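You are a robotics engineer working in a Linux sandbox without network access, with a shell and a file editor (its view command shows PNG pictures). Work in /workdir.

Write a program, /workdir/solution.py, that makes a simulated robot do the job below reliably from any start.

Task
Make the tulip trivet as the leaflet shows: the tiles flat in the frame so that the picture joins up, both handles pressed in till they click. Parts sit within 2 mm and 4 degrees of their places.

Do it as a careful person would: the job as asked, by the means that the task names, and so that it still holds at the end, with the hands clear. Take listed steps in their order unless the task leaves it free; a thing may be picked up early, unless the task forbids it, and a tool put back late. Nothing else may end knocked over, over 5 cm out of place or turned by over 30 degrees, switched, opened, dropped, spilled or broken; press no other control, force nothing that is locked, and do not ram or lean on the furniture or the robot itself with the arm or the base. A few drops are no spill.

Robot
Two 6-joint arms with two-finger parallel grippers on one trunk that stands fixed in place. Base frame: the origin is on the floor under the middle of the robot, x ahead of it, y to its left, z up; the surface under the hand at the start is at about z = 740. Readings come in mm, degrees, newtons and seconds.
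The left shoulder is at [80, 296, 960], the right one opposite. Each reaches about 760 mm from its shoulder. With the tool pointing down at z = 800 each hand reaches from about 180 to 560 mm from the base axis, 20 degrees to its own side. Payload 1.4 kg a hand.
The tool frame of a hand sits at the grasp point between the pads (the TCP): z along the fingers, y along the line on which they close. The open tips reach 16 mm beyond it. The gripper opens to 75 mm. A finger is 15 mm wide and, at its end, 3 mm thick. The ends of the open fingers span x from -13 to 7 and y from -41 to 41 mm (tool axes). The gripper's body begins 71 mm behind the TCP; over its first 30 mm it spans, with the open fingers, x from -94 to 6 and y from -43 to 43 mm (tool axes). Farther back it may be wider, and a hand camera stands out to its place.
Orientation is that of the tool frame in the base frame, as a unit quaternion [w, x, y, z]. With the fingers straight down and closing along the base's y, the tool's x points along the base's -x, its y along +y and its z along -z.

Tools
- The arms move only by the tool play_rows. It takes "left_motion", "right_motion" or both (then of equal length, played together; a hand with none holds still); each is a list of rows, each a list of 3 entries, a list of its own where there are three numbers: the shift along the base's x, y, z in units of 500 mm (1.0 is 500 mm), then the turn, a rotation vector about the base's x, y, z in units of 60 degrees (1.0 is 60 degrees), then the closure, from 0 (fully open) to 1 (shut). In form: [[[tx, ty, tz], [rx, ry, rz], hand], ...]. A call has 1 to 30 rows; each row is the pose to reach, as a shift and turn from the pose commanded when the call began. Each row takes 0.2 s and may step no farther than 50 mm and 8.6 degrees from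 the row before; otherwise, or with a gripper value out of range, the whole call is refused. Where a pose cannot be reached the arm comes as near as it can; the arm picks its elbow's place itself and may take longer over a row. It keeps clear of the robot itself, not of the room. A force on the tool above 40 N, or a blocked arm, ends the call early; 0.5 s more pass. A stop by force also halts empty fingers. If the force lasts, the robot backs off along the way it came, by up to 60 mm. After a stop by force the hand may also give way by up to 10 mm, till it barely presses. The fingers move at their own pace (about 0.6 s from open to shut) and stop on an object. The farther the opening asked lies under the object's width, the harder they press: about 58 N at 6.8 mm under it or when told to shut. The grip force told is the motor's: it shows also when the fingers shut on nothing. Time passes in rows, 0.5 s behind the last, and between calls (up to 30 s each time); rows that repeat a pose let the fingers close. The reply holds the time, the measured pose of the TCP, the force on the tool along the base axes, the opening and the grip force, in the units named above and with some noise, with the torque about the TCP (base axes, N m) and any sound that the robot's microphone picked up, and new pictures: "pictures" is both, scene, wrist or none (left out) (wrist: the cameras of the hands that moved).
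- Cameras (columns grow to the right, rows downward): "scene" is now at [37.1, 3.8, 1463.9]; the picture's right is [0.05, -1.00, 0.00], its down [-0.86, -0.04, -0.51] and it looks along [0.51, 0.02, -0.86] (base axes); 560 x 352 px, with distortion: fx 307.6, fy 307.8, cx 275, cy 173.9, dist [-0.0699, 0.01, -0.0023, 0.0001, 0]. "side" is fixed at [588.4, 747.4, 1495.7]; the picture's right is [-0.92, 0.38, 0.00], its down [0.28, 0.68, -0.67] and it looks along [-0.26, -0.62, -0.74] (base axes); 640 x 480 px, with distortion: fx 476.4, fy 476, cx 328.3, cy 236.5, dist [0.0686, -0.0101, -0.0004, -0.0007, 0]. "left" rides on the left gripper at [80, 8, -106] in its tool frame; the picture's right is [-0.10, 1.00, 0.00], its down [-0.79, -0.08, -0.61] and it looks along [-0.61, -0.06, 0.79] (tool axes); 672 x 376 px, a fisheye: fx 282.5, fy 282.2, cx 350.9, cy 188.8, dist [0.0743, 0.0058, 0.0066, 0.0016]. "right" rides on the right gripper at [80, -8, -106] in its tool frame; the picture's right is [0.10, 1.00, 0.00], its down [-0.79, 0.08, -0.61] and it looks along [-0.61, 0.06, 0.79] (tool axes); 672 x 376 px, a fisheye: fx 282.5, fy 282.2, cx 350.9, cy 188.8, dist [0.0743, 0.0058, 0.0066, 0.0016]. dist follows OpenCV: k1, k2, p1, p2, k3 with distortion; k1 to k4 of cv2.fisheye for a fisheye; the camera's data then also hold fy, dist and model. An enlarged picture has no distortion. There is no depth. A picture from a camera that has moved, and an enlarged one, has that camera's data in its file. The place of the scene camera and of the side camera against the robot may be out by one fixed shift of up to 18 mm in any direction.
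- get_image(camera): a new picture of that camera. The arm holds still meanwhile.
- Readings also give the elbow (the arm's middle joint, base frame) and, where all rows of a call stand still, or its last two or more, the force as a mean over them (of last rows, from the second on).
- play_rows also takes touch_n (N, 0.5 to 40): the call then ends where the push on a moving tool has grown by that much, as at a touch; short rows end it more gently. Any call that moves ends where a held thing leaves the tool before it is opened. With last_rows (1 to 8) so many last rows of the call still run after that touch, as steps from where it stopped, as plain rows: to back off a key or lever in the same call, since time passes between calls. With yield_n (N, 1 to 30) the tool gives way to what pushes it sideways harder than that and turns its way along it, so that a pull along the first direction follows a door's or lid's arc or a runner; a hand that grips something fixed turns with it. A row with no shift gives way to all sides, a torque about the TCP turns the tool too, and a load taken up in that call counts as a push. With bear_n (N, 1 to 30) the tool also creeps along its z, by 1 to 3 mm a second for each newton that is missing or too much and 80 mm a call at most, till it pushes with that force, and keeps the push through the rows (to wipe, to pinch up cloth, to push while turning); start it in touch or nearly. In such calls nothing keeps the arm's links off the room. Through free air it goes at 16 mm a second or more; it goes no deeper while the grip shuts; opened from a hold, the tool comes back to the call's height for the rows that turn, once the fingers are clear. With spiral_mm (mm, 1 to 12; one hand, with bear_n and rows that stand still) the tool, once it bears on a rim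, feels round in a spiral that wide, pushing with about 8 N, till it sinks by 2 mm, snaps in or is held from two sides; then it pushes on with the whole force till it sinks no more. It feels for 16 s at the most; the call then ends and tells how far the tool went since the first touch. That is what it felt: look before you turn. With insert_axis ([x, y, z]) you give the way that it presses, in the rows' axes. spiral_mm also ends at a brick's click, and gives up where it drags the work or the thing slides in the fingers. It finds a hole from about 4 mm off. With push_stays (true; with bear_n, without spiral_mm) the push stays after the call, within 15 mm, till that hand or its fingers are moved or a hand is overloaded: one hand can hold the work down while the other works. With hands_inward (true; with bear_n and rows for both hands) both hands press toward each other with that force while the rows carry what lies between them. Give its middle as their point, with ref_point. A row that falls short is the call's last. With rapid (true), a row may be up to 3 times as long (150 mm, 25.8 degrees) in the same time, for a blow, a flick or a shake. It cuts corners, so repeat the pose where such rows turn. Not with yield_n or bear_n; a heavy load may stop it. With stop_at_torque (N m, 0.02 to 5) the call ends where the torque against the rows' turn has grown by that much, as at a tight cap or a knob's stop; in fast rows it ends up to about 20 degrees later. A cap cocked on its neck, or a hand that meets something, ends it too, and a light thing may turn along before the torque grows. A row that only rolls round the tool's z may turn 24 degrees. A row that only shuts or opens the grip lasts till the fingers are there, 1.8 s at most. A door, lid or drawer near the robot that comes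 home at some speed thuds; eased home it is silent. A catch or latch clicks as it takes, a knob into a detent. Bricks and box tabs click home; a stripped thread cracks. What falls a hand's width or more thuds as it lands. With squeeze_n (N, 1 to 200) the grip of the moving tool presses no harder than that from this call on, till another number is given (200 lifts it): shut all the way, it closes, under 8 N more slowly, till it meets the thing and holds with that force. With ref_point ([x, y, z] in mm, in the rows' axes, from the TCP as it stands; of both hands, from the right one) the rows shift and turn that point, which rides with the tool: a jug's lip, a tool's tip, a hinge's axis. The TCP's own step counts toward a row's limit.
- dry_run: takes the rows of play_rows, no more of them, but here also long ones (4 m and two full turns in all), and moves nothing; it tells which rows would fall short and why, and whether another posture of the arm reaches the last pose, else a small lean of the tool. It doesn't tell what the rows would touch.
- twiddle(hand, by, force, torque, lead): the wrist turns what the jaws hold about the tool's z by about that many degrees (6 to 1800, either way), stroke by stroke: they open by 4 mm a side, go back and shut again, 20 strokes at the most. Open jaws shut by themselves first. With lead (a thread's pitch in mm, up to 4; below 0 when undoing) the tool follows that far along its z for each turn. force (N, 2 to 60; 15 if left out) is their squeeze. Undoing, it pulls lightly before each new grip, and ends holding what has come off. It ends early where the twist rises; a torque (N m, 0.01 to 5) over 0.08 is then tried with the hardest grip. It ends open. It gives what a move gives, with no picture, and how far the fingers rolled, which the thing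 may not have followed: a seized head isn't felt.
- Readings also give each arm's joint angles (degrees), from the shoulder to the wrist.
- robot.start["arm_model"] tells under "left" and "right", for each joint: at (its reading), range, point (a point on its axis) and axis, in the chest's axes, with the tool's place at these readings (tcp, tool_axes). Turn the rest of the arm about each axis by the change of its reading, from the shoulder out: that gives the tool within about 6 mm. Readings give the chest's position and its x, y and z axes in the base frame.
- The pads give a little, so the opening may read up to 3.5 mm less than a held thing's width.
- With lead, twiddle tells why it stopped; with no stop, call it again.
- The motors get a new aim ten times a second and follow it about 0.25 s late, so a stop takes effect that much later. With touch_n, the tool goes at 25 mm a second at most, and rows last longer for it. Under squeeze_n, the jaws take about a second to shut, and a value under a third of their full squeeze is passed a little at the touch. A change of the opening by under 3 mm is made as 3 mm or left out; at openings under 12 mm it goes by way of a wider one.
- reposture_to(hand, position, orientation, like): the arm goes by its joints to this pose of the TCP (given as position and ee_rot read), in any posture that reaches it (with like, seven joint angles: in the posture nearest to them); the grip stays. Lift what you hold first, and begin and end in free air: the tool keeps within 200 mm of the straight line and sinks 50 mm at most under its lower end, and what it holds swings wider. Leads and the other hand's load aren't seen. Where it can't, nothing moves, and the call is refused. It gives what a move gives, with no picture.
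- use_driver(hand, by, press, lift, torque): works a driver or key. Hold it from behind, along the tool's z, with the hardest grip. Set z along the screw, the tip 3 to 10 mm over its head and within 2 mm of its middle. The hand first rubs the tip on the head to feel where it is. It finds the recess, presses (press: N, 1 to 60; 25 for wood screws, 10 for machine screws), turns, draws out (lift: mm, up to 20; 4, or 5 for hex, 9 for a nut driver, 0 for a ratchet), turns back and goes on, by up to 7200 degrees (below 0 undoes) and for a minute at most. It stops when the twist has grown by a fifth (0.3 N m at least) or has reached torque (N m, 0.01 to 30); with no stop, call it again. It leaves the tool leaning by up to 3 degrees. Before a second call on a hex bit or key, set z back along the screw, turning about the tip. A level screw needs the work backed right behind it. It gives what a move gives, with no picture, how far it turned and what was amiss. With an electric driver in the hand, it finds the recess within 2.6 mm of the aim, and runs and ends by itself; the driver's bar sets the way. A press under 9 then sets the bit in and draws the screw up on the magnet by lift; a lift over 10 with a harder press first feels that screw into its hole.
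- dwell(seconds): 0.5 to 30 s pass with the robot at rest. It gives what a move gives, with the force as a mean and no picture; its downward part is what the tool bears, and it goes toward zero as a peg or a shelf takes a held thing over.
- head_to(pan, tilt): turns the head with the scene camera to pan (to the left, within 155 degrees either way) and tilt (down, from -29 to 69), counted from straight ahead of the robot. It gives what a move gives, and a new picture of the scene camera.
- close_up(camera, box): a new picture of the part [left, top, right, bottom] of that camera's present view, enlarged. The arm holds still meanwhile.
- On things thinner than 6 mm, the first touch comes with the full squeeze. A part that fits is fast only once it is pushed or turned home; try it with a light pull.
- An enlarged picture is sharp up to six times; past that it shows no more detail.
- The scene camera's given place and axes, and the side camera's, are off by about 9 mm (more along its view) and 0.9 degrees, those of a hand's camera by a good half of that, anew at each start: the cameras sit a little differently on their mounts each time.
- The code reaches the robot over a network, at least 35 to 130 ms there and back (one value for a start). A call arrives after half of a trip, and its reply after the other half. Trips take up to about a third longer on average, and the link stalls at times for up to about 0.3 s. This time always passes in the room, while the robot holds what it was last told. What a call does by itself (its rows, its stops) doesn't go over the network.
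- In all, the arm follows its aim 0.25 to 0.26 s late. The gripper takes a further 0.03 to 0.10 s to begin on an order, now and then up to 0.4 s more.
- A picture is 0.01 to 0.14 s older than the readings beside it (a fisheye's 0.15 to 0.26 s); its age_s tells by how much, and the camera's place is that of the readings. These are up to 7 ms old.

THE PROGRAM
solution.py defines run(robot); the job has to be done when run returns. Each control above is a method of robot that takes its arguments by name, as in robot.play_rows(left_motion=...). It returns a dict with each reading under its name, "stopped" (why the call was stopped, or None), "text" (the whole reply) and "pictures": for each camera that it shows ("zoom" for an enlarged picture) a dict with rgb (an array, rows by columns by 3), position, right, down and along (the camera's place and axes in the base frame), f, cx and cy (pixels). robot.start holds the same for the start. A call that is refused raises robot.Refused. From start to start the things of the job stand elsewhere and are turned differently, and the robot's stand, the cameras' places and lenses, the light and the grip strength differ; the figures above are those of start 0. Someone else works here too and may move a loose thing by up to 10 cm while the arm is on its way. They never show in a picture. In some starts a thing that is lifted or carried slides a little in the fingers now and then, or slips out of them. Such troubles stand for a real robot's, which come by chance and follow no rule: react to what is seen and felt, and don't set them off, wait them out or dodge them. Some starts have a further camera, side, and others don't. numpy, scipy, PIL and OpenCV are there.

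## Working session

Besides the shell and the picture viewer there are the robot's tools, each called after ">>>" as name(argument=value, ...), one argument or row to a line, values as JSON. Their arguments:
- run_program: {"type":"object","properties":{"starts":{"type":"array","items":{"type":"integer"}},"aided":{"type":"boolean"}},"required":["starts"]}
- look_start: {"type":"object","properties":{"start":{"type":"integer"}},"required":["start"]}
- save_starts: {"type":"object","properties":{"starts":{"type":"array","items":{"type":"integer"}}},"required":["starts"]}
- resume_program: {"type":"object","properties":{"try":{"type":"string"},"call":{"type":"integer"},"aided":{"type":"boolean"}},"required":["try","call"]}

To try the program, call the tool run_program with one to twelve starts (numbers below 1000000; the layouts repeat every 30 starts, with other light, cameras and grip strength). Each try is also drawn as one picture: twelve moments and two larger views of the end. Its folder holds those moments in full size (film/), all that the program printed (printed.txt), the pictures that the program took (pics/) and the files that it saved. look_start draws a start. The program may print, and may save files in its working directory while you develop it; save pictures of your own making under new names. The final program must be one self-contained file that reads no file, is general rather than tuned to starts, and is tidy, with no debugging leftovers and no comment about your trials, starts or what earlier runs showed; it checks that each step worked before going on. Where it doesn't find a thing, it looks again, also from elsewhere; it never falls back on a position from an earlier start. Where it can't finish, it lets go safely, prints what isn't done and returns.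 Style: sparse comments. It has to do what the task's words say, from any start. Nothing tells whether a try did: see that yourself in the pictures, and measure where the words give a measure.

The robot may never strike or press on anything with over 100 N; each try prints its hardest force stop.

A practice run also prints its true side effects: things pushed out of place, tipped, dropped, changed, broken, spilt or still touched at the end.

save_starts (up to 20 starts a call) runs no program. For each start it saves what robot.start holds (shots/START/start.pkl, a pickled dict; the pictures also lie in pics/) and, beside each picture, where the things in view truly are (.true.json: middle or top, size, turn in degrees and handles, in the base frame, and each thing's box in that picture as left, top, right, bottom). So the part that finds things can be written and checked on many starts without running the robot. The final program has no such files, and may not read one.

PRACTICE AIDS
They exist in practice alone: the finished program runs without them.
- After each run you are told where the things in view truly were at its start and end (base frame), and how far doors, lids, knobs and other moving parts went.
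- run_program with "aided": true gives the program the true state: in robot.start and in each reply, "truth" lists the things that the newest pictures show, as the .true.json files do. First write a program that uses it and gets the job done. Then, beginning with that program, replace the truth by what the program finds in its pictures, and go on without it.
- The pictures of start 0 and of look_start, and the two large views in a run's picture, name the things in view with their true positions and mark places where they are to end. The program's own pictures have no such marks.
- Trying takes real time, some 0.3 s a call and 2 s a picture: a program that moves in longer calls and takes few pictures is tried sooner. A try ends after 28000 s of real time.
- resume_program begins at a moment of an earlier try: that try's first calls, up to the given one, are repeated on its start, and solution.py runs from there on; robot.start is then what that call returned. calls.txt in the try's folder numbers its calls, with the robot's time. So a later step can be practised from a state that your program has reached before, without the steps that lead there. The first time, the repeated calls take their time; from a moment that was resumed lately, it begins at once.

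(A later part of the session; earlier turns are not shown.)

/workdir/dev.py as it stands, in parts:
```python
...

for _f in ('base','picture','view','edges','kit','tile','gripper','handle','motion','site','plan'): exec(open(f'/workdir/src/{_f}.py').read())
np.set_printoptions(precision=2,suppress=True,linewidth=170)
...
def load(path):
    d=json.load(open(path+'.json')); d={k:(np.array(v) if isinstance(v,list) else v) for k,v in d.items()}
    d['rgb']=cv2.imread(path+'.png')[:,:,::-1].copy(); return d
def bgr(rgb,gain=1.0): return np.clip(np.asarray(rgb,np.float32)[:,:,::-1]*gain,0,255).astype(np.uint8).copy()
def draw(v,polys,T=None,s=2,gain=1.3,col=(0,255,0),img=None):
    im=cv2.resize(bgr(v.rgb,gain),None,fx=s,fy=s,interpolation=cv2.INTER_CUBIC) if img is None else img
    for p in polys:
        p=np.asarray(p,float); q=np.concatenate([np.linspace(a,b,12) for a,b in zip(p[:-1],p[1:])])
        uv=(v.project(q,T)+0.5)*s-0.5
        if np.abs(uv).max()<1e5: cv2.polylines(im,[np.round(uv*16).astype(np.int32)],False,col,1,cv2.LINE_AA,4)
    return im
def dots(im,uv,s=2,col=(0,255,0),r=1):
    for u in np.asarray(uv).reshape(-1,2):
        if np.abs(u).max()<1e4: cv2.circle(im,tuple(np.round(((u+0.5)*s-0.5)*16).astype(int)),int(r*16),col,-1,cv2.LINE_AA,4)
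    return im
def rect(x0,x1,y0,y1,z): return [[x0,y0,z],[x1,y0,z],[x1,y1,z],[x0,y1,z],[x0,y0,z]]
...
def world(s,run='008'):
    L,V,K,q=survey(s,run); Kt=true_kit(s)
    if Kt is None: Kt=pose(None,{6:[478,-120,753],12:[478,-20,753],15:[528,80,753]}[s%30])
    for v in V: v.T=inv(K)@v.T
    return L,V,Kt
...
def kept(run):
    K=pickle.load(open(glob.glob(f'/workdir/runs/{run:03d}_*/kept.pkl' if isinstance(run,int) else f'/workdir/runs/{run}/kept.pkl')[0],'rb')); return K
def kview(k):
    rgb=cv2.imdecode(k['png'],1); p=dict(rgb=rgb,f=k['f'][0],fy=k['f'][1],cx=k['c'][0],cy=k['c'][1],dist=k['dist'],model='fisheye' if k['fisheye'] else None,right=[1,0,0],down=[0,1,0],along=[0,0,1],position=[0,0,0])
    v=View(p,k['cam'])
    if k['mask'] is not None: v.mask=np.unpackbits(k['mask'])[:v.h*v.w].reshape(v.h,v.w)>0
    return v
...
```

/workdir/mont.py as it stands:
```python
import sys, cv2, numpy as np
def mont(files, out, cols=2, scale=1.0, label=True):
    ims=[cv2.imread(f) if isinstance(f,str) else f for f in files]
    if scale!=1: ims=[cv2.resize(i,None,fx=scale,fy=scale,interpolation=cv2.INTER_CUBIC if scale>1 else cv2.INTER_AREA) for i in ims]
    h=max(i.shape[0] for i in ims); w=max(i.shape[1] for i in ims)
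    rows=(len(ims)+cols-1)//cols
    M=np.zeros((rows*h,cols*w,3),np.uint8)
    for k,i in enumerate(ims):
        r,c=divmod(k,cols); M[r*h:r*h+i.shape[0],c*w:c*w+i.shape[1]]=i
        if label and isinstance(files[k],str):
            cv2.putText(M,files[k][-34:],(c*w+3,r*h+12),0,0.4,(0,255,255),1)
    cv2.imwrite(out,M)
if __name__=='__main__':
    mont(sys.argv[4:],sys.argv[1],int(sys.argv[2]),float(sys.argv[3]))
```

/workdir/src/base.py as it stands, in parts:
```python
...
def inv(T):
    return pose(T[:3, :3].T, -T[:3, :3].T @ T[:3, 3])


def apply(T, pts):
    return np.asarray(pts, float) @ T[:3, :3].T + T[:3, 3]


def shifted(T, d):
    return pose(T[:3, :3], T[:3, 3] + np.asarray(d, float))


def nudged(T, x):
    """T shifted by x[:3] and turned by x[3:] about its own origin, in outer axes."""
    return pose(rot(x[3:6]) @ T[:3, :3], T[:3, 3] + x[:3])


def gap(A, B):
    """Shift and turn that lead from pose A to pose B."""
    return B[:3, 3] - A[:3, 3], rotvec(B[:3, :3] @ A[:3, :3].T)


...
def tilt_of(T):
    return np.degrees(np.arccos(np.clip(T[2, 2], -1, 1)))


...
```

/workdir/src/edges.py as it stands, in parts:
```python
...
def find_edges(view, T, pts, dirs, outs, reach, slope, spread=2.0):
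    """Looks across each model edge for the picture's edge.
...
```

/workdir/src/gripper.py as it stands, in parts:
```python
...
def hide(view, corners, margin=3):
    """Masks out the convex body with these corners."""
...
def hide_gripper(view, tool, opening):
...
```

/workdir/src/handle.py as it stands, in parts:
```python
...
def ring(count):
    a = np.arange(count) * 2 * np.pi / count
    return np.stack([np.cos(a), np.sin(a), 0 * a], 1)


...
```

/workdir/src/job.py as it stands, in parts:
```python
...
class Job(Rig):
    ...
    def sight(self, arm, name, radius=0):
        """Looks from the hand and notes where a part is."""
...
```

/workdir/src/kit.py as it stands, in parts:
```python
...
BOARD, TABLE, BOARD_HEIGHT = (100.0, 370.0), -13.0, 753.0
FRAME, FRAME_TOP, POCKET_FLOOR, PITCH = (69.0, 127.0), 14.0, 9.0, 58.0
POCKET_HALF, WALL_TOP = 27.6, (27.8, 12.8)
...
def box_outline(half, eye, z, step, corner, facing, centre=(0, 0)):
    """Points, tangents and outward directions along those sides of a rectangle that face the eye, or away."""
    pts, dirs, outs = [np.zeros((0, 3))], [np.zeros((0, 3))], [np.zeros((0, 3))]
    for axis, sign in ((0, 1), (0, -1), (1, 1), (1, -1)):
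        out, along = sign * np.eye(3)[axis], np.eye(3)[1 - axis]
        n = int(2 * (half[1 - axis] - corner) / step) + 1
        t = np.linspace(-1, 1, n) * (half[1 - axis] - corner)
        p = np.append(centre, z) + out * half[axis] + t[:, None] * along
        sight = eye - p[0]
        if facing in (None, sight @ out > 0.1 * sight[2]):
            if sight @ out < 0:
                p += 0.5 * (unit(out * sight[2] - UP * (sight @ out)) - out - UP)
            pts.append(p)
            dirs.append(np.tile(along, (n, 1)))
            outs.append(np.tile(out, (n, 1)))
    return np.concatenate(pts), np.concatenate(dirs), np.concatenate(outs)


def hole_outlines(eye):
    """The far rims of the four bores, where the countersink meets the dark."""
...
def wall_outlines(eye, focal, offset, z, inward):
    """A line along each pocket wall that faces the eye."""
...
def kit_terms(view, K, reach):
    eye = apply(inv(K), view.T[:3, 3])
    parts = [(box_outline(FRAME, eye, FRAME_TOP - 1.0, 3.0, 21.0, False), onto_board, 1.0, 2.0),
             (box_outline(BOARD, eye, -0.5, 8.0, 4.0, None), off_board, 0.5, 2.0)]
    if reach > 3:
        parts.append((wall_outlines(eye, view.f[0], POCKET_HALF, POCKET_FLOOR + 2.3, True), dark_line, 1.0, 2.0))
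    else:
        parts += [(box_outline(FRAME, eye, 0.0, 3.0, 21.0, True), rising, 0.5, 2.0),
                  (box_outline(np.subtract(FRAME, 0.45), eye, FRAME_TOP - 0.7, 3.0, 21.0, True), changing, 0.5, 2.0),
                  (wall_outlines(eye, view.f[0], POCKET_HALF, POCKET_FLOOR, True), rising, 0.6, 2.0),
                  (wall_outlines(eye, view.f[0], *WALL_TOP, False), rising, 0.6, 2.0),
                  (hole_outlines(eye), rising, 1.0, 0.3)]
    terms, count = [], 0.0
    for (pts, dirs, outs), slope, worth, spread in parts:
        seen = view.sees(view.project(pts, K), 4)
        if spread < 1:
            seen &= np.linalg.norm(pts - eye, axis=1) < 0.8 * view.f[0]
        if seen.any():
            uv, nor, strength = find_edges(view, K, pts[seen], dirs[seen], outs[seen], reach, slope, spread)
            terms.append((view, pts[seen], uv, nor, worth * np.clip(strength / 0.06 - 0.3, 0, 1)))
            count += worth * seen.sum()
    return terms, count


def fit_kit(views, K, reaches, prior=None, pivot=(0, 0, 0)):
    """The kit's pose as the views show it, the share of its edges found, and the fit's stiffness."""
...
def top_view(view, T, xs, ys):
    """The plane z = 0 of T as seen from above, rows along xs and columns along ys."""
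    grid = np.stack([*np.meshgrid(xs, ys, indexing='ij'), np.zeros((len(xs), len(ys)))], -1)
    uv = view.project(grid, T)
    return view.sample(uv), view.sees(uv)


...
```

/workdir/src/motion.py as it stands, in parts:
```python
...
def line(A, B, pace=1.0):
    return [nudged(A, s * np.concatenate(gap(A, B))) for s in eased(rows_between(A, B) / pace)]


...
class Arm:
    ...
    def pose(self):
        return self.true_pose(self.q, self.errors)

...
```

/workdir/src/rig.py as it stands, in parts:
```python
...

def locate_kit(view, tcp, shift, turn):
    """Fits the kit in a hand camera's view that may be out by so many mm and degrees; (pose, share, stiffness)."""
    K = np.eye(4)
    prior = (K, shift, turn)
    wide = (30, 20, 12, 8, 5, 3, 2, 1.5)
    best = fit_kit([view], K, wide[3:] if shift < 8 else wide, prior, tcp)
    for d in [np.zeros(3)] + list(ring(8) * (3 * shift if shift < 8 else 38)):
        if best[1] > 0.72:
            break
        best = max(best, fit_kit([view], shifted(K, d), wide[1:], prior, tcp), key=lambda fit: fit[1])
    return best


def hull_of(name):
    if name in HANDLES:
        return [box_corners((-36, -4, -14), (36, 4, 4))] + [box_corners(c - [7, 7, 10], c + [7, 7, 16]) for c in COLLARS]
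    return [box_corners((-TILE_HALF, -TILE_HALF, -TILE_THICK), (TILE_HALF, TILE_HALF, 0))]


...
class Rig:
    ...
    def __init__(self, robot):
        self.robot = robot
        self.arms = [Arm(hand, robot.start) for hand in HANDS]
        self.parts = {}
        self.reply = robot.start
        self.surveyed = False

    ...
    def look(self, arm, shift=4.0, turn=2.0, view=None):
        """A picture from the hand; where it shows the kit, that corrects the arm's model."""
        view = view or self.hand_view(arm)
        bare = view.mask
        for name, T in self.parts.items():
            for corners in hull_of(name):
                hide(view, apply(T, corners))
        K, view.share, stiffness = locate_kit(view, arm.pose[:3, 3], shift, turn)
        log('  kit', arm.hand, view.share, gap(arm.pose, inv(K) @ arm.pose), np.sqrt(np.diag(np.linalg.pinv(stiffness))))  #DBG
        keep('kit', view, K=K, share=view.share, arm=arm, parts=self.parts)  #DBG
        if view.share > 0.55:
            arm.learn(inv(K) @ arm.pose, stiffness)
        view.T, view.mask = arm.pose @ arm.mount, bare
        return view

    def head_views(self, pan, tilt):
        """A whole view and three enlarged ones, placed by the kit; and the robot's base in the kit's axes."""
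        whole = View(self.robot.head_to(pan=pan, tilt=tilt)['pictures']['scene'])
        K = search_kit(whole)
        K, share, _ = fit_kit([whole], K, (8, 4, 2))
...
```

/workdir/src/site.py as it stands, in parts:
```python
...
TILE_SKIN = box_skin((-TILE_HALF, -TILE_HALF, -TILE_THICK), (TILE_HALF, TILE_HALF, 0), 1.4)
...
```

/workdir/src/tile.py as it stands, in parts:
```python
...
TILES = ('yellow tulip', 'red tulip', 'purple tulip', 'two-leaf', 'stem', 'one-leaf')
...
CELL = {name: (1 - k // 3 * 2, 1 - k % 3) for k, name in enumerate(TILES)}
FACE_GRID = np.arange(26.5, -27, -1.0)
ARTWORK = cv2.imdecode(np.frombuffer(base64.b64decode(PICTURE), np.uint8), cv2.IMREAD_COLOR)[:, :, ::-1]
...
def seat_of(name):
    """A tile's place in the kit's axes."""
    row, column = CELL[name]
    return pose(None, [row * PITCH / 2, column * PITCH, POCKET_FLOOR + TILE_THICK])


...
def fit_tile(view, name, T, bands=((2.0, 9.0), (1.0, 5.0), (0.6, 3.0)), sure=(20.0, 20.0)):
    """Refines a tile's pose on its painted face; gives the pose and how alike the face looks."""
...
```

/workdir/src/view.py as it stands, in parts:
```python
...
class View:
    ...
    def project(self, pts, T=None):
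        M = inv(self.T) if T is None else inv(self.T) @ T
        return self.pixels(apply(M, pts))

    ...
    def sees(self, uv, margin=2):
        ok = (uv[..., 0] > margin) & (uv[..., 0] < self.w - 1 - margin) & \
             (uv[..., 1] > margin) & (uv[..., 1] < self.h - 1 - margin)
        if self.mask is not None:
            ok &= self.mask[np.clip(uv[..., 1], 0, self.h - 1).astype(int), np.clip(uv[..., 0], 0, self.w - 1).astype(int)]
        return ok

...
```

View /workdir/v/a.png

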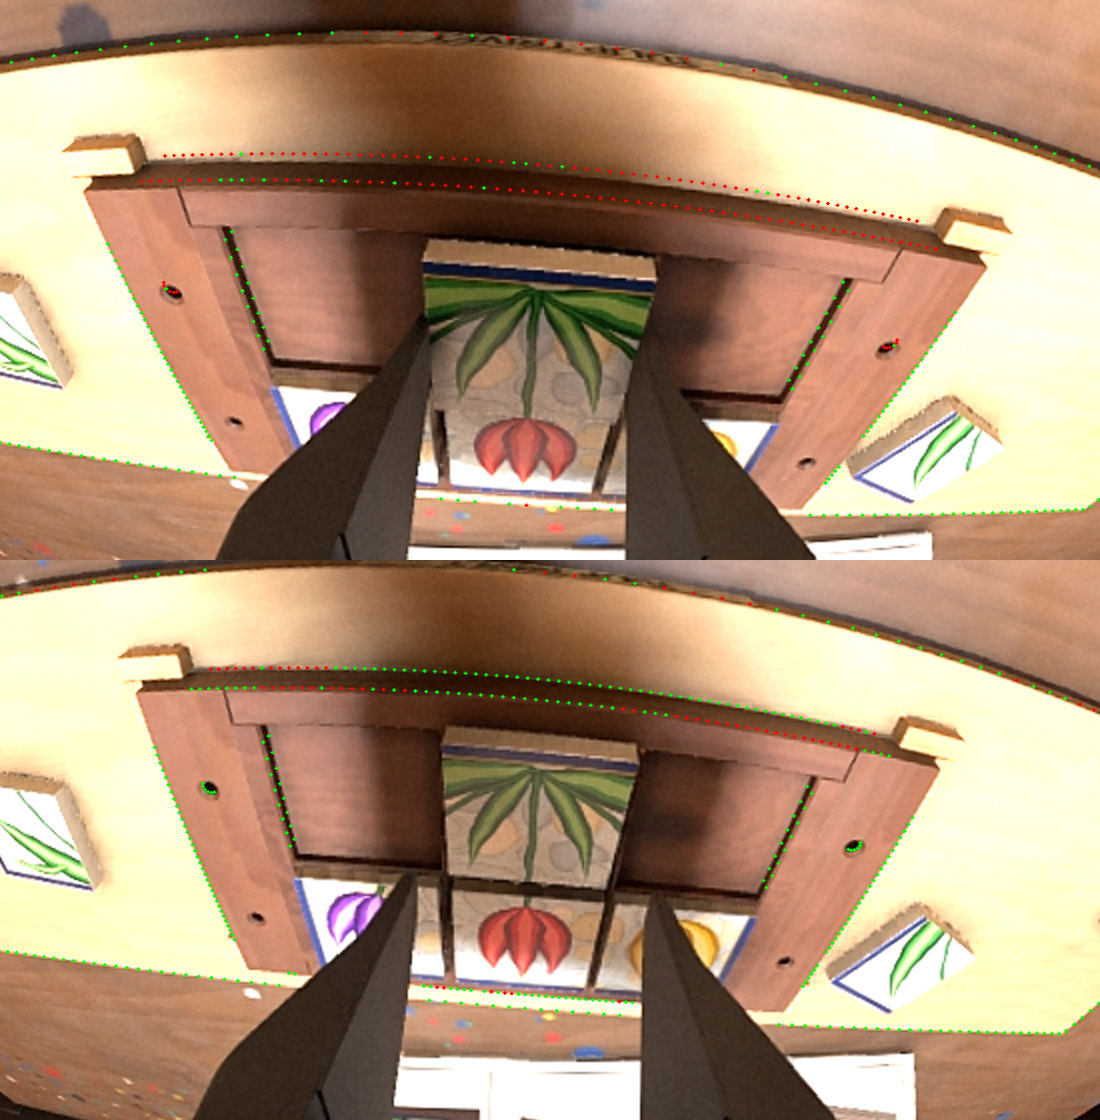

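```bash
cd /workdir && cat > t_k2.py <<'E'
exec(open('dev.py').read())
K=kept('017_start2')
kt=kit_terms
def frame_only(view,K,reach):
    t,c=kt(view,K,reach); t2=[x for x in t if abs(x[1][0,2]+0.5)>1.2 or np.abs(x[1][:,:2]).max(1).min()<99 and np.abs(x[1][:,0]).max()<80]
    return t2,c
for i,k in enumerate(K):
    if k['tag']!='kit' or i<20: continue
    v=kview(k); tcp=k['arm']['pose'][:3,3]
    if np.abs(tcp[1])>100: continue
    kit_terms=frame_only
    F,sh,H=fit_kit([v],k['K'],(8,5,3,2,1.5),(k['K'],4,2),tcp)
    kit_terms=kt
    eye=apply(inv(F),v.T[:3,3]); pts,dirs,outs=box_outline(BOARD,eye,-0.5,8.0,4.0,None); seen=v.sees(v.project(pts,F),8)
    pts,dirs,outs=pts[seen],dirs[seen],outs[seen]
    uv,n,s=find_edges(v,F,pts,dirs,outs,6,off_board); r=((uv-v.project(pts,F))*n).sum(1)
    res=[np.median(r[(outs[:,0]==sg)&(s>0.03)]) if ((outs[:,0]==sg)&(s>0.03)).any() else np.nan for sg in (-1,1)]
    print(i,k['arm']['hand'][0],'%.2f %.2f'%(k['share'],sh),'eye',eye.round(),'d',(apply(inv(F),tcp)-apply(inv(k['K']),tcp)),np.array(res),np.sqrt(np.diag(np.linalg.inv(H)))[:3])
E
python3 t_k2.py
```

```text
24 r 0.78 0.72 eye [-106.   48.   91.] d [-0.13 -0.05  0.08] [ nan 0.55] [0.13 0.12 0.08]
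26 r 0.83 0.76 eye [-107.   56.   91.] d [-0.06 -0.02  0.04] [ nan 0.33] [0.13 0.09 0.08]
28 r 0.95 0.80 eye [-104.   58.  123.] d [-0.07 -0.22  0.15] [nan 0.4] [0.17 0.13 0.1 ]
36 l 0.92 0.74 eye [-250.   73.  126.] d [ 1.66 -1.81  1.64] [-1.43 -2.24] [1.54 0.95 1.37]
38 r 0.87 0.74 eye [-271.   85.  125.] d [0.13 0.29 0.13] [-1.45  0.4 ] [0.4  0.73 0.49]Traceback (most recent call last):
  File "/workdir/t_k2.py", line 18, in <module>
    print(i,k['arm']['hand'][0],'%.2f %.2f'%(k['share'],sh),'eye',eye.round(),'d',(apply(inv(F),tcp)-apply(inv(k['K']),tcp)),np.array(res),np.sqrt(np.diag(np.linalg.inv(H)))[:3])
                                                                                                                                                           ~~~~~~~~~~~~~^^^
    ainv = _umath_linalg.inv(a, signature=signature)
    raise LinAlgError("Singular matrix")
numpy.linalg.LinAlgError: Singular matrix
```

```bash
cd /workdir && sed -i 's/np.linalg.inv(H)/np.linalg.pinv(H)/' t_k2.py && python3 t_k2.py 2>/dev/null | tail -n +6 | cut -c1-120; python3 - <<'E'
exec(open('dev.py').read())
K=kept('017_start2'); k=K[56]; v=kview(k)
im=draw(v,[rect(-69,69,-127,127,14),rect(-69,69,-127,127,0),rect(-100,100,-370,370,0),rect(-100,100,-370,370,-13)],k['K'],6,1.6)
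cv2.imwrite('v/a.png',im[0:720,500:1900])
E
```

```text
40 r 0.79 0.00 eye [-266.  141.   82.] d [0. 0. 0.] [-0.36  0.5 ] [0. 0. 0.]
42 r 0.88 0.70 eye [-93. -61. 115.] d [0.03 0.17 0.05] [ nan 0.08] [0.09 0.08 0.09]
44 r 0.90 0.71 eye [-92. -62. 112.] d [ 0.07  0.11 -0.06] [  nan -0.22] [0.09 0.07 0.09]
46 r 0.93 0.75 eye [-90. -60. 141.] d [-0.03  0.11  0.06] [ nan 0.28] [0.15 0.11 0.09]
54 r 0.66 0.64 eye [-134.   -4.  133.] d [-1.58  0.22  0.05] [ 3.22 -0.35] [0.07 0.24 0.08]
56 r 0.65 0.41 eye [-134.   -2.  130.] d [-0.03  1.2  -0.2 ] [1.03 1.03] [0.11 0.29 0.09]
58 r 0.86 0.59 eye [-137.   -2.  158.] d [-0.53 -0.38 -0.05] [2.64 0.32] [0.09 0.29 0.08]
60 r 0.84 0.59 eye [-142.   -2.  163.] d [0.01 0.01 0.04] [3.01 0.12] [0.13 0.27 0.08]
62 r 0.64 0.40 eye [-139.   -4.  115.] d [ 0.58  0.7  -0.26] [-0.59  2.15] [0.13 0.33 0.07]
64 r 0.65 0.59 eye [-152.   -4.  115.] d [-3.69  0.33 -0.17] [6.17 0.09] [0.07 0.27 0.07]
66 r 0.62 0.61 eye [-156.   -2.  109.] d [-4.11  0.48 -0.16] [-2.29  0.21] [0.08 0.27 0.07]
68 r 0.71 0.65 eye [-152.    1.  138.] d [-3.22  0.02 -0.19] [5.2  0.17] [0.09 0.25 0.07]
70 r 0.87 0.60 eye [-140.   -0.  160.] d [-0.42 -0.17 -0.01] [2.93 0.08] [0.12 0.27 0.08]
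72 r 0.81 0.55 eye [-144.   -6.  116.] d [ 0.66 -0.53  0.02] [ 5.8  -0.31] [0.07 0.25 0.08]
74 r 0.85 0.61 eye [-143.   -3.  118.] d [-0.42 -0.3   0.04] [5.64 0.05] [0.07 0.26 0.08]
76 r 0.67 0.39 eye [-141.   -2.  117.] d [ 0.55 -0.53 -0.31] [-0.75  1.07] [0.12 0.3  0.08]
78 r 0.64 0.63 eye [-153.   -5.  112.] d [-3.54  0.16 -0.15] [6.14 0.28] [0.08 0.27 0.08]
80 r 0.62 0.64 eye [-156.   -3.  109.] d [-4.05  0.2  -0.13] [1.38 0.07] [0.09 0.26 0.08]
82 r 0.63 0.59 eye [-157.   -3.  108.] d [-3.62 -0.48 -0.3 ] [5.5  0.12] [0.1  0.27 0.08]
84 r 0.72 0.63 eye [-155.    0.  138.] d [-3.4  -0.04 -0.21] [5.22 0.12] [0.09 0.25 0.08]
86 r 0.87 0.60 eye [-141.   -4.  162.] d [ 0.1  -0.19  0.1 ] [ 2.82 -0.25] [0.13 0.28 0.09]
88 r 0.66 0.42 eye [-141.   -3.  117.] d [ 0.49  0.18 -0.27] [-0.67  1.45] [0.11 0.34 0.08]
90 r 0.67 0.41 eye [-140.   -4.  117.] d [ 0.51 -0.29 -0.27] [-0.77  1.1 ] [0.12 0.3  0.08]
92 r 0.63 0.64 eye [-154.   -2.  115.] d [-3.7   0.64 -0.1 ] [6.12 0.11] [0.08 0.26 0.08]
94 r 0.63 0.63 eye [-155.   -3.  110.] d [-3.99  0.18 -0.06] [ 3.65 -0.06] [0.08 0.25 0.08]
96 r 0.72 0.66 eye [-153.   -1.  140.] d [-3.22  0.04 -0.21] [5.09 0.16] [0.09 0.25 0.08]
102 r 0.93 0.78 eye [-28. -64. 118.] d [-0.06 -0.38  0.05] [0.34 0.44] [0.27 0.56 0.24]
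104 r 0.97 0.78 eye [-26. -65. 113.] d [ 0.44 -1.05  0.45] [1.08 0.16] [0.29 0.6  0.25]
106 r 0.96 0.72 eye [-25. -63. 144.] d [-0.14 -0.87  0.04] [0.45 0.63] [0.43 0.57 0.26]
112 l 0.89 0.69 eye [-23.  60. 119.] d [-0.41 -1.81  0.62] [0.88 0.34] [0.3  0.84 0.28]
114 l 0.83 0.70 eye [-19.  62. 116.] d [0.11 0.68 0.34] [1.7  0.29] [0.33 0.7  0.27]
116 l 0.84 0.69 eye [-18.  61. 114.] d [0.16 1.12 0.45] [1.54 0.18] [0.34 0.72 0.27]
118 l 0.78 0.61 eye [-20.  59. 146.] d [-0.92 -1.17 -0.79] [0.18 1.04] [0.32 0.61 0.22]
```

View /workdir/v/a.png

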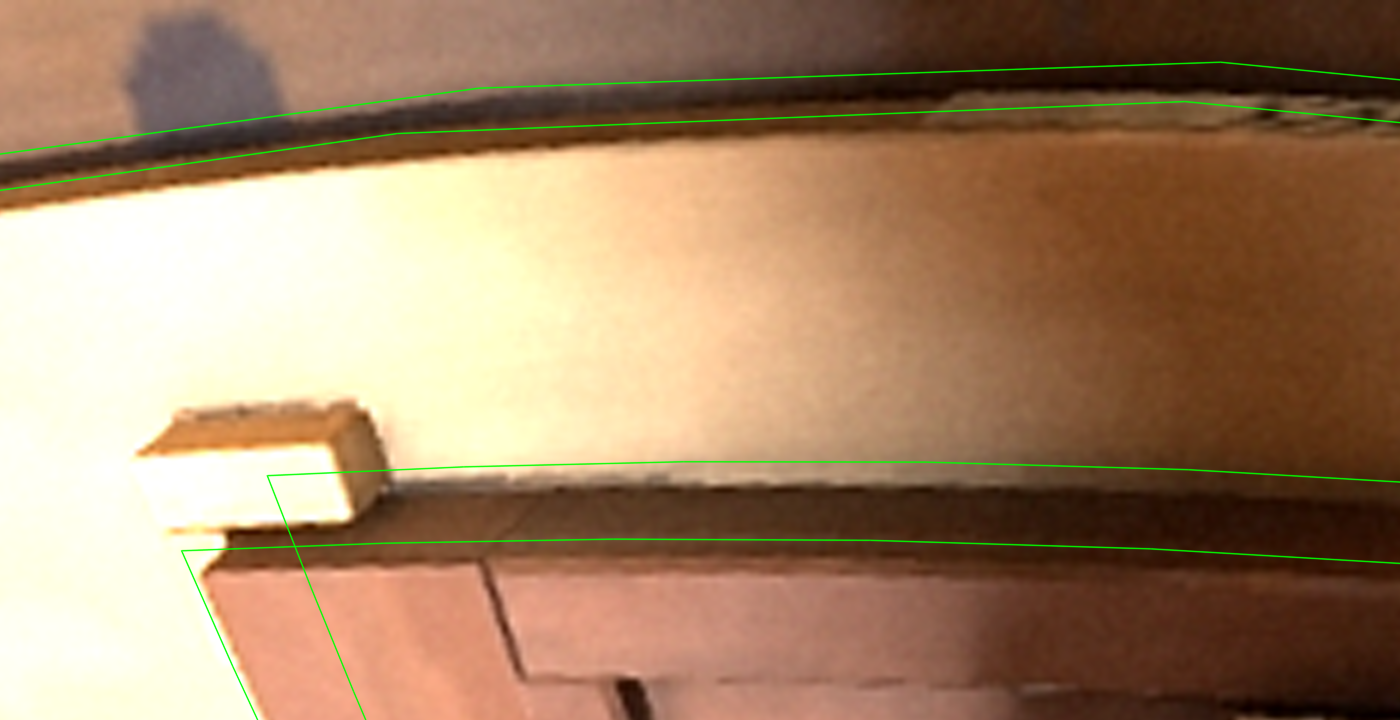

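```bash
cd /workdir && python3 - <<'E'
s=open('src/kit.py').read()
a=s.index("    parts = [(box_outline(FRAME, eye, FRAME_TOP - 1.0"); b=s.index("    terms, count = [], 0.0")
s=s[:a]+'''    parts = [(box_outline(FRAME, eye, FRAME_TOP - 1.0, 3.0, 21.0, False), onto_board, 1.0, 2.0),
             (box_outline(BOARD, eye, -0.5, 8.0, 4.0, False), off_board, 0.5, 2.0)]
    if reach > 3:
        parts += [(box_outline(FRAME, eye, 0.0, 3.0, 21.0, True), onto_board, 0.7, 2.0),
                  (box_outline(BOARD, eye, TABLE / 2, 8.0, 4.0, True), off_board, 0.5 if reach > 10 else 0.02, 2.0),
                  (wall_outlines(eye, view.f[0], POCKET_HALF, POCKET_FLOOR + 2.3, True), dark_line, 1.0, 2.0)]
    else:
        parts += [(box_outline(FRAME, eye, 0.0, 3.0, 21.0, True), rising, 0.5, 2.0),
                  (box_outline(np.subtract(FRAME, 0.45), eye, FRAME_TOP - 0.7, 3.0, 21.0, True), changing, 0.5, 2.0),
                  (box_outline(BOARD, eye, -0.5, 8.0, 4.0, True), falling, 0.3, 2.0),
                  (wall_outlines(eye, view.f[0], POCKET_HALF, POCKET_FLOOR, True), rising, 0.6, 2.0),
                  (wall_outlines(eye, view.f[0], *WALL_TOP, False), rising, 0.6, 2.0),
                  (hole_outlines(eye), rising, 1.0, 0.3)]
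'''+s[b:]
s=s.replace("if facing in (None, sight @ out > 0.1 * sight[2]):","if facing == (sight @ out > 0.06 * sight[2]):")
open('src/kit.py','w').write(s)
E
cat > t_k3.py <<'E'
exec(open('dev.py').read())
rng=np.random.default_rng(0); bad=0; S=[]
for run in sys.argv[1:]:
  K=kept(run)
  for i,k in enumerate(K):
    if k['tag']!='kit': continue
    v=kview(k); cam=inv(k['K'])@v.T; tool=inv(k['K'])@k['arm']['pose']; R=[]
    for t in range(5):
        x=rng.normal(size=6)*[2.5,2.5,2,.6,.6,.6]*(t>0); T2=nudged(tool,x); v.T=T2@inv(tool)@cam
        F,sh,H=locate_kit(v,T2[:3,3],4.0,2.0); R.append([*(apply(inv(F),T2[:3,3])-tool[:3,3]),sh])
    R=np.array(R); best=R[np.argmax(R[:,3])]; dev=np.abs(R[:,:3]-best[:3]).max(1); S.append(best[3])
    if dev.max()>1 or np.abs(best[:3]).max()>1 or R[:,3].min()<0.75: print(run[-2:],i,k['arm']['hand'][0],'tcp',tool[:3,3].round(),'was %.2f'%k['share'],best,'dev',dev.round(1),R[:,3].min().round(2))
print(len(S),np.mean(S))
E
time python3 t_k3.py 017_start2 017_start1 017_start3
```

```text
t2 20 r tcp [  94. -323.   65.] was 0.97 [-0.8  -1.59  0.92  0.98] dev [0.  0.  0.1 0.  0. ] 0.98
t2 22 r tcp [  91. -323.   21.] was 0.97 [-0.79 -2.08  0.6   0.99] dev [2.  0.2 0.  2.  2. ] 0.98
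t2 36 l tcp [-184.    5.   26.] was 0.92 [ 0.51 -2.02  2.22  0.94] dev [0.  0.4 1.9 0.5 0.4] 0.93
t2 42 r tcp [ 23. -58.  41.] was 0.88 [ 0.01  0.   -0.    0.89] dev [0.  3.4 3.8 0.  3.4] 0.63
t2 44 r tcp [ 25. -58.  40.] was 0.90 [-0.   0.   0.   0.9] dev [0.  3.6 0.  3.5 3.5] 0.64
t2 52 r tcp [  69. -229.   20.] was 0.88 [ 0.56  1.93 -1.27  0.88] dev [3.1 2.8 2.9 0.  3.3] 0.86
t2 54 r tcp [-31.  -1.  41.] was 0.66 [-2.13  0.11 -0.11  0.85] dev [0. 0. 0. 0. 0.] 0.84
t2 56 r tcp [-32.  -0.  39.] was 0.65 [-2.28  0.09 -0.21  0.83] dev [0. 0. 0. 0. 0.] 0.82
t2 60 r tcp [-33.   1.  80.] was 0.84 [-0.19 -0.13  0.01  0.86] dev [0.  0.  7.3 0.  0. ] 0.5
t2 62 r tcp [-31.  -1.  32.] was 0.64 [-2.92  0.02 -0.25  0.81] dev [0. 0. 0. 0. 0.] 0.81
t2 64 r tcp [-32.  -1.  43.] was 0.65 [-3.78  0.23 -0.22  0.81] dev [0. 0. 0. 0. 0.] 0.81
t2 66 r tcp [-35.   1.  38.] was 0.62 [-4.31  0.3  -0.21  0.82] dev [0. 0. 0. 0. 0.] 0.81
t2 68 r tcp [-30.   5.  69.] was 0.71 [-3.32  0.03 -0.22  0.9 ] dev [0.  0.  0.  0.  0.1] 0.89
t2 76 r tcp [-33.   0.  33.] was 0.67 [-3.03  0.28 -0.28  0.84] dev [0. 0. 0. 0. 0.] 0.82
t2 78 r tcp [-33.  -1.  39.] was 0.64 [-3.92  0.25 -0.23  0.82] dev [0.1 0.1 0.1 0.  0.1] 0.81
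t2 80 r tcp [-34.   0.  38.] was 0.62 [-4.28  0.39 -0.28  0.82] dev [0. 0. 0. 0. 0.] 0.81
t2 82 r tcp [-35.   0.  37.] was 0.63 [-4.38  0.34 -0.29  0.83] dev [0. 0. 0. 0. 0.] 0.82
t2 84 r tcp [-33.   4.  69.] was 0.72 [-3.52  0.11 -0.25  0.89] dev [0. 0. 0. 0. 0.] 0.89
t2 86 r tcp [-34.  -0.  77.] was 0.87 [-0.27 -0.14  0.01  0.88] dev [0.  5.3 0.  0.  0. ] 0.56
t2 88 r tcp [-32.   1.  34.] was 0.66 [-3.16  0.34 -0.26  0.84] dev [0. 0. 0. 0. 0.] 0.84
t2 90 r tcp [-32.   0.  34.] was 0.67 [-3.12  0.36 -0.25  0.85] dev [0. 0. 0. 0. 0.] 0.84
t2 92 r tcp [-33.   1.  44.] was 0.63 [-3.98  0.33 -0.21  0.82] dev [0. 0. 0. 0. 0.] 0.81
t2 94 r tcp [-33.  -0.  40.] was 0.63 [-4.04  0.26 -0.21  0.83] dev [0.2 0.2 0.2 0.2 0. ] 0.82
t2 96 r tcp [-31.   3.  71.] was 0.72 [-3.38  0.11 -0.25  0.89] dev [0. 0. 0. 0. 0.] 0.88
t2 98 r tcp [  -0. -216.   65.] was 0.98 [ 0.34  0.08 -0.02  0.99] dev [0.6 0.4 0.5 0.  1.3] 0.98
t2 102 r tcp [-31.  53.  45.] was 0.93 [-0.06  0.1  -0.04  0.94] dev [0.  2.6 1.4 1.6 0.2] 0.78
t2 104 r tcp [-30.  53.  41.] was 0.97 [ 0.04 -0.11  0.04  0.97] dev [0.1 3.3 0.2 2.2 0. ] 0.82
t2 114 l tcp [-30. -54.  39.] was 0.83 [-0.07  0.25  0.08  0.85] dev [0.  0.  0.7 0.2 1.3] 0.82
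t2 118 l tcp [-28. -56.  71.] was 0.78 [ 1.   -0.96 -2.15  0.85] dev [2.1 0.  2.2 2.2 2.1] 0.77
t1 8 r tcp [-127.  173.   58.] was 1.00 [-0.06 -0.06 -0.18  1.  ] dev [0.  1.  0.2 1.5 0.6] 1.0
t1 10 r tcp [-116.  175.   18.] was 1.00 [-0.03  0.05 -0.25  1.  ] dev [0.  0.2 0.5 1.1 2.2] 0.84
t1 12 r tcp [-176.   29.   13.] was 0.73 [-0.12 -0.75 -0.53  0.77] dev [0.9 0.8 0.  4.  0.1] 0.7
t1 14 l tcp [-175.   32.   48.] was 0.76 [ 2.33 -1.07  0.91  0.78] dev [2.3 2.3 5.7 2.3 0. ] 0.73
t1 16 l tcp [-174.   27.    9.] was 0.65 [-0.97 -7.24 -4.82  0.66] dev [7.5 8.4 0.1 4.4 0. ] 0.65
t1 24 r tcp [ 110. -287.   66.] was 0.79 [0.7  0.68 0.11 1.  ] dev [0.4 2.7 0.3 0.2 0. ] 0.96
t3 8 r tcp [-124.  230.   54.] was 0.76 [ 6.13 -1.96 -1.43  0.87] dev [6.6 7.2 8.  0.  2.9] 0.74
t3 10 r tcp [-122.  234.   16.] was 0.86 [ 3.71 -2.76 -1.86  0.88] dev [0.6 0.7 0.  2.3 0.5] 0.86
t3 12 r tcp [-122.  233.   17.] was 0.86 [ 1.99 -1.95 -0.98  0.89] dev [0.6 0.  1.3 0.4 0.3] 0.88
t3 14 r tcp [-192.  122.   18.] was 0.93 [ 1.47 -5.59 -0.45  1.  ] dev [4.  4.9 2.3 0.  2.9] 0.95
87 0.906554005382587
real	0m36.924s
user	0m36.939s
sys	0m0.125s
```

```bash
cd /workdir && cat >> dev.py <<'E'
def terms_img(v,K,reach=1.5,s=1.6):
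    im=cv2.resize(bgr(v.rgb,1.5),None,fx=s,fy=s,interpolation=cv2.INTER_CUBIC)
    for (_,p,uv,n,w) in kit_terms(v,K,reach)[0]:
        r=((v.project(p,K)-uv)*n).sum(1)
        for a,b,c in zip(uv,r,w):
            if c>0.1: dots(im,a,s,(0,255,0) if abs(b)<1 else (0,0,255),1.2)
    return im
E
python3 - <<'E'
exec(open('dev.py').read())
K=kept('017_start2')
mont([terms_img(kview(K[i]),K[i]['K'],8)[:520] for i in (42,104)],'v/a.png',1)
E
```

```text
(no output)
```

View /workdir/v/a.png

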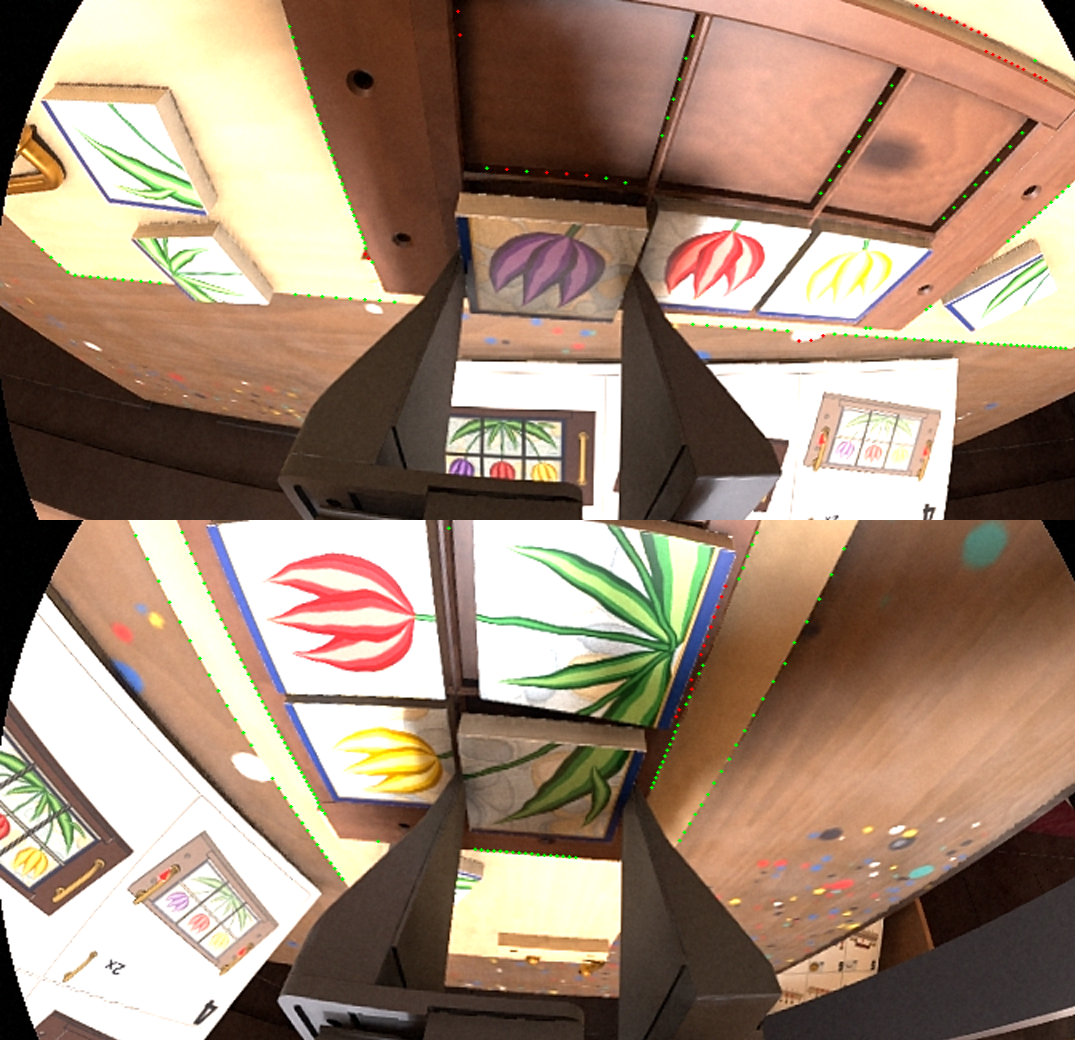

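```bash
cd /workdir && cat > ed.py <<'E'
def sub(f,a,b):
    f='/workdir/src/'+f+'.py'; s=open(f).read(); assert a in s,(f,a); open(f,'w').write(s.replace(a,b,1))
def between(f,a,b,new):
    f='/workdir/src/'+f+'.py'; s=open(f).read(); i=s.index(a); j=s.index(b,i) if b else len(s); open(f,'w').write(s[:i]+new+s[j:])
E
python3 - <<'E'
from ed import *
sub('kit','''(box_outline(FRAME, eye, 0.0, 3.0, 21.0, True), onto_board, 0.7, 2.0),
                  (box_outline(BOARD, eye, TABLE / 2, 8.0, 4.0, True), off_board, 0.5 if reach > 10 else 0.02, 2.0),
                  (wall_outlines(eye, view.f[0], POCKET_HALF, POCKET_FLOOR + 2.3, True), dark_line, 1.0, 2.0)]''','''(wall_outlines(eye, view.f[0], POCKET_HALF, POCKET_FLOOR + 2.3, True), dark_line, 1.0, 2.0),
                  (box_outline(FRAME, eye, FRAME_TOP / 2, 3.0, 21.0, True), onto_board, 0.4 if reach > 6 else 0.02, 2.0),
                  (box_outline(BOARD, eye, TABLE / 2, 8.0, 4.0, True), off_board, 0.4 if reach > 6 else 0.02, 2.0)]''')
between('rig','def locate_kit','def hull_of','''def locate_kit(view, pivot, shift, turn, K=np.eye(4)):
    """Fits the kit in a hand camera's view that may be out by so many mm and degrees; (pose, share, stiffness)."""
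    wide = (30, 20, 12, 8, 5, 3, 2, 1.5)

    def better(best, start, reaches):
        return max(best, fit_kit([view], start, reaches, (K, shift, turn), pivot), key=lambda fit: fit[1])

    best = better((K, -1.0, None), K, wide[5:])
    if shift < 1:
        return better(best, K, wide[4:])
    best = better(best, K, wide[3:] if shift < 8 else wide)
    for d in [np.zeros(3)] + list(ring(8) * (3 * shift if shift < 8 else 38)):
        if best[1] < 0.6:
            best = better(best, shifted(K, d), wide[1:])
    rough = best[0]
    for d in ring(6) * 3.0:
        if best[1] < 0.88:
            best = better(best, shifted(rough, d), wide[5:])
    return best


def tile_marks(view, names):
    """Where a view shows seated tiles: (their seats' middle, the shift from there), or None."""
    marks = []
    for name in names:
        T = seat_of(name)
        if np.linalg.norm(T[:3, 3] - view.T[:3, 3]) < 230 and view.sees(view.project(TILE_SKIN[::40], T)).mean() > 0.55:
            M, alike = fit_tile(view, name, T, sure=(5.0, 1.5))
            if alike > 0.8:
                marks.append([T[:3, 3], M[:3, 3] - T[:3, 3]])
    return np.mean(marks, 0) if marks else None


''')
sub('rig','''        bare = view.mask
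        for name, T in self.parts.items():
            for corners in hull_of(name):
                hide(view, apply(T, corners))
        K, view.share, stiffness = locate_kit(view, arm.pose[:3, 3], shift, turn)
''','''        bare = view.mask
        for name in sorted(self.parts, key=lambda name: name != arm.load):
            if name == arm.load:
                continue
        marks = tile_marks(view, [name for name in TILES if name in self.done]) if shift < 8 else None
        for name, T in self.parts.items():
            for corners in hull_of(name):
                hide(view, apply(T, corners))
        if marks is None:
            K, view.share, stiffness = locate_kit(view, arm.pose[:3, 3], shift, turn)
        else:
            K, view.share, stiffness = locate_kit(view, marks[0], 0.4, turn, pose(None, marks[1]))
            lever = np.eye(6)
            lever[:3, 3:] = np.cross(np.radians(np.eye(3)), marks[0] - arm.pose[:3, 3]).T
            stiffness = lever.T @ stiffness @ lever
''')
sub('rig','''        for name in sorted(self.parts, key=lambda name: name != arm.load):
            if name == arm.load:
                continue
''','''        for corners in hull_of(arm.load) if arm.load else ():
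            hide(view, apply(self.parts[arm.load], corners))
''')
sub('rig',"        self.parts = {}\n","        self.parts, self.done = {}, set()\n")
E
cat > t_k3.py <<'E'
exec(open('dev.py').read())
rng=np.random.default_rng(0); bad=0; S=[]
for run in sys.argv[1:]:
  K=kept(run)
  for i,k in enumerate(K):
    if k['tag']!='kit': continue
    v=kview(k); cam=inv(k['K'])@v.T; tool=inv(k['K'])@k['arm']['pose']; R=[]; full=v.mask
    if np.abs(tool[:2,3]).max()>150: continue
    done=[n for n in TILES if n!=k['arm']['load'] and np.abs(gap(seat_of(n),k['parts'][n])[0]).max()<1.8 and tilt_of(k['parts'][n])<3 and not (K[min(i+1,len(K)-1)].get('name')==n)]
    for t in range(5):
        x=rng.normal(size=6)*[2,2,2,.5,.5,.5]*(t>0); T2=nudged(tool,x); v.T=T2@inv(tool)@cam
        hide_gripper(v,T2,k['arm']['opening'])
        if k['arm']['load']: hide(v,apply(T2@inv(k['arm']['pose'])@k['parts'][k['arm']['load']],hull_of(k['arm']['load'])[0]))
        m=tile_marks(v,done); v.mask=full
        F,sh,H=locate_kit(v,T2[:3,3],4.0,2.0) if m is None else locate_kit(v,m[0],0.4,2.0,pose(None,m[1]))
        R.append([*(apply(inv(F),T2[:3,3])-tool[:3,3]),sh])
    R=np.array(R); best=R[np.argmax(R[:,3])]; dev=np.abs(R[:,:3]-best[:3]).max(1); S.append(best[3])
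    if dev.max()>0.6 or R[:,3].min()<0.75 or m is not None and np.abs(apply(F,m[0])-m[0]-m[1]).max()>0.9: print(run[-2:],i,k['arm']['hand'][0],'tcp',tool[:3,3].round(),'was %.2f'%k['share'],best,'dev',dev.round(1),R[:,3].min().round(2),None if m is None else apply(F,m[0])-m[0]-m[1])
print(len(S),np.mean(S))
E
time python3 t_k3.py 017_start2 017_start1
```

```text
t2 64 r tcp [-32.  -1.  43.] was 0.65 [-4.15  0.2  -0.29  0.87] dev [0.  0.8 0.8 0.  0. ] 0.86 None
t2 66 r tcp [-35.   1.  38.] was 0.62 [-4.34  0.18 -0.17  0.82] dev [0.1 0.1 0.1 0.  0.1] 0.81 [-0.58 -0.57  0.96]
t2 76 r tcp [-33.   0.  33.] was 0.67 [-3.01  0.06 -0.22  0.85] dev [0.1 0.  0.1 0.2 0.1] 0.83 [-0.4  -0.49  0.9 ]
t2 78 r tcp [-33.  -1.  39.] was 0.64 [-3.62  0.04 -0.18  0.86] dev [0.5 0.  0.5 0.5 0.5] 0.81 [-0.74 -0.56  1.09]
t2 88 r tcp [-32.   1.  34.] was 0.66 [-3.21  0.2  -0.23  0.84] dev [0. 0. 0. 0. 0.] 0.84 [-0.48 -0.57  0.98]
t2 92 r tcp [-33.   1.  44.] was 0.63 [-3.61  0.1  -0.16  0.87] dev [0.  0.5 0.  0.5 0.4] 0.81 [-0.59 -0.57  1.07]
t2 94 r tcp [-33.  -0.  40.] was 0.63 [-3.93  0.23 -0.19  0.86] dev [0.3 0.3 0.3 0.  0.3] 0.82 [-0.49 -0.55  0.92]
t2 114 l tcp [-30. -54.  39.] was 0.83 [ 0.28 -0.52 -0.04  0.85] dev [0.7 0.1 0.  0.  0.2] 0.83 [ 0.59  0.11 -0.2 ]
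t2 116 l tcp [-29. -55.  38.] was 0.84 [ 0.24 -0.06  0.04  0.84] dev [0.  1.2 0.  1.2 0. ] 0.77 [ 0.56  0.05 -0.15]
47 0.8938538660288428
real	0m36.847s
user	0m36.545s
sys	0m0.140s
```

```bash
cd /workdir && cat > t_k4.py <<'E'
exec(open('dev.py').read())
R={}
for run in sys.argv[1:]:
  K=kept(run)
  for i,k in enumerate(K):
    if k['tag']!='kit': continue
    v=kview(k); tool=k['arm']['pose']
    F,sh,H=locate_kit(v,tool[:3,3],4.0,2.0)
    if sh<0.8 or np.sqrt(np.diag(np.linalg.inv(H)))[2]>0.2: continue
    v.T=inv(F)@v.T; hide_gripper(v,inv(F)@tool,k['arm']['opening'])
    if k['arm']['load']: hide(v,apply(inv(F)@k['parts'][k['arm']['load']],hull_of(k['arm']['load'])[0]))
    for n in TILES:
        T=k['parts'][n]
        if n==k['arm']['load'] or tilt_of(T)>3 or np.linalg.norm(T[:3,3]-v.T[:3,3])>230 or v.sees(v.project(TILE_SKIN[::40],T)).mean()<0.8: continue
        M,al=fit_tile(v,n,T,sure=(5,1.5)); z=min((19,10,-3),key=lambda z:abs(z-M[2,3]))
        if al>0.85: R.setdefault((n,z),[]).append(100*(z-M[2,3])/(v.T[2,3]-z))
for n in sorted(R): print(n,len(R[n]),np.round(np.median(R[n]),2),np.round(np.std(R[n]),2))
E
python3 t_k4.py 017_start2 017_start1 017_start3 013_start1
```

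```text
('one-leaf', 10) 7 0.37 0.4
('one-leaf', 19) 1 0.58 0.0
('purple tulip', 19) 5 0.53 0.19
('red tulip', 10) 3 0.29 0.1
('red tulip', 19) 25 0.64 0.42
('stem', 19) 4 -0.9 0.16
('two-leaf', 10) 5 0.03 0.16
('two-leaf', 19) 3 0.74 0.26
('yellow tulip', 19) 7 -0.33 0.42
```

```bash
cd /workdir && sed -i 's/^FACE_GRID = np.arange(26.5, -27, -1.0)/FACE_GRID = 0.997 * np.arange(26.5, -27, -1.0)/' src/tile.py && python3 - <<'E'
import json,glob
seen=set()
for f in sorted(glob.glob('shots/*/pics/*.true.json')):
    s=f.split('/')[1]; T=json.load(open(f))['things']; b=[t for t in T if t['name']=='kit board']; L=[t for t in T if 'leaf' in t['name'] and 'tile' not in t['name'] or t['name'] not in ('kit board','trivet frame','brass handle') and 'tile' not in t['name']]
    if s not in seen and L and b: seen.add(s); print(s,b[0]['centre'],[{k:v for k,v in l.items() if k!='box'} for l in L])
E
python3 - <<'E'
exec(open('/workdir/dev.py').read())
import os
ims=[]
for s in [int(d.split('start')[1]) for d in sorted(glob.glob('/workdir/runs/008_start*'))][:10]:
    L,V,Kt=world(s); xs=np.arange(330,-340,-2.5); ys=np.arange(700,-700,-2.5)
    rgb,seen=top_view(V[0],pose(None,[0,0,-13]),xs,ys); im=bgr(rgb*seen[...,None],1.3)
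    for y in (-235,235): cv2.line(im,(int((700-y)/2.5),0),(int((700-y)/2.5),80),(0,255,0),1)
    cv2.line(im,(0,int((330-155)/2.5)),(600,int((330-155)/2.5)),(0,255,0),1); cv2.putText(im,str(s)+str(Kt[:2,3]),(5,20),0,.5,(0,255,255),1); ims.append(im)
mont(ims,'/workdir/v/a.png',2)
E
```

```text
11 [478.0, -70.0, 752.0] [{'name': 'leaflet', 'centre': [737.0, 26.0, 873.0], 'size': [420.0, 193.0, 265.0], 'yaw': -87.0, 'tilt': 0, 'foot_top_z': [740.0, 1005.0]}]
16 [478.0, -20.0, 752.0] [{'name': 'leaflet', 'centre': [728.0, -82.0, 873.0], 'size': [420.0, 193.0, 265.0], 'yaw': -91.0, 'tilt': 0, 'foot_top_z': [740.0, 1005.0]}]
18 [478.0, -20.0, 752.0] [{'name': 'leaflet', 'centre': [725.0, -116.0, 873.0], 'size': [420.0, 193.0, 265.0], 'yaw': -84.0, 'tilt': 0, 'foot_top_z': [740.0, 1005.0]}]
4 [478.0, -20.0, 752.0] [{'name': 'leaflet', 'centre': [733.0, 72.0, 873.0], 'size': [420.0, 193.0, 265.0], 'yaw': -94.0, 'tilt': 0, 'foot_top_z': [740.0, 1005.0]}]
```

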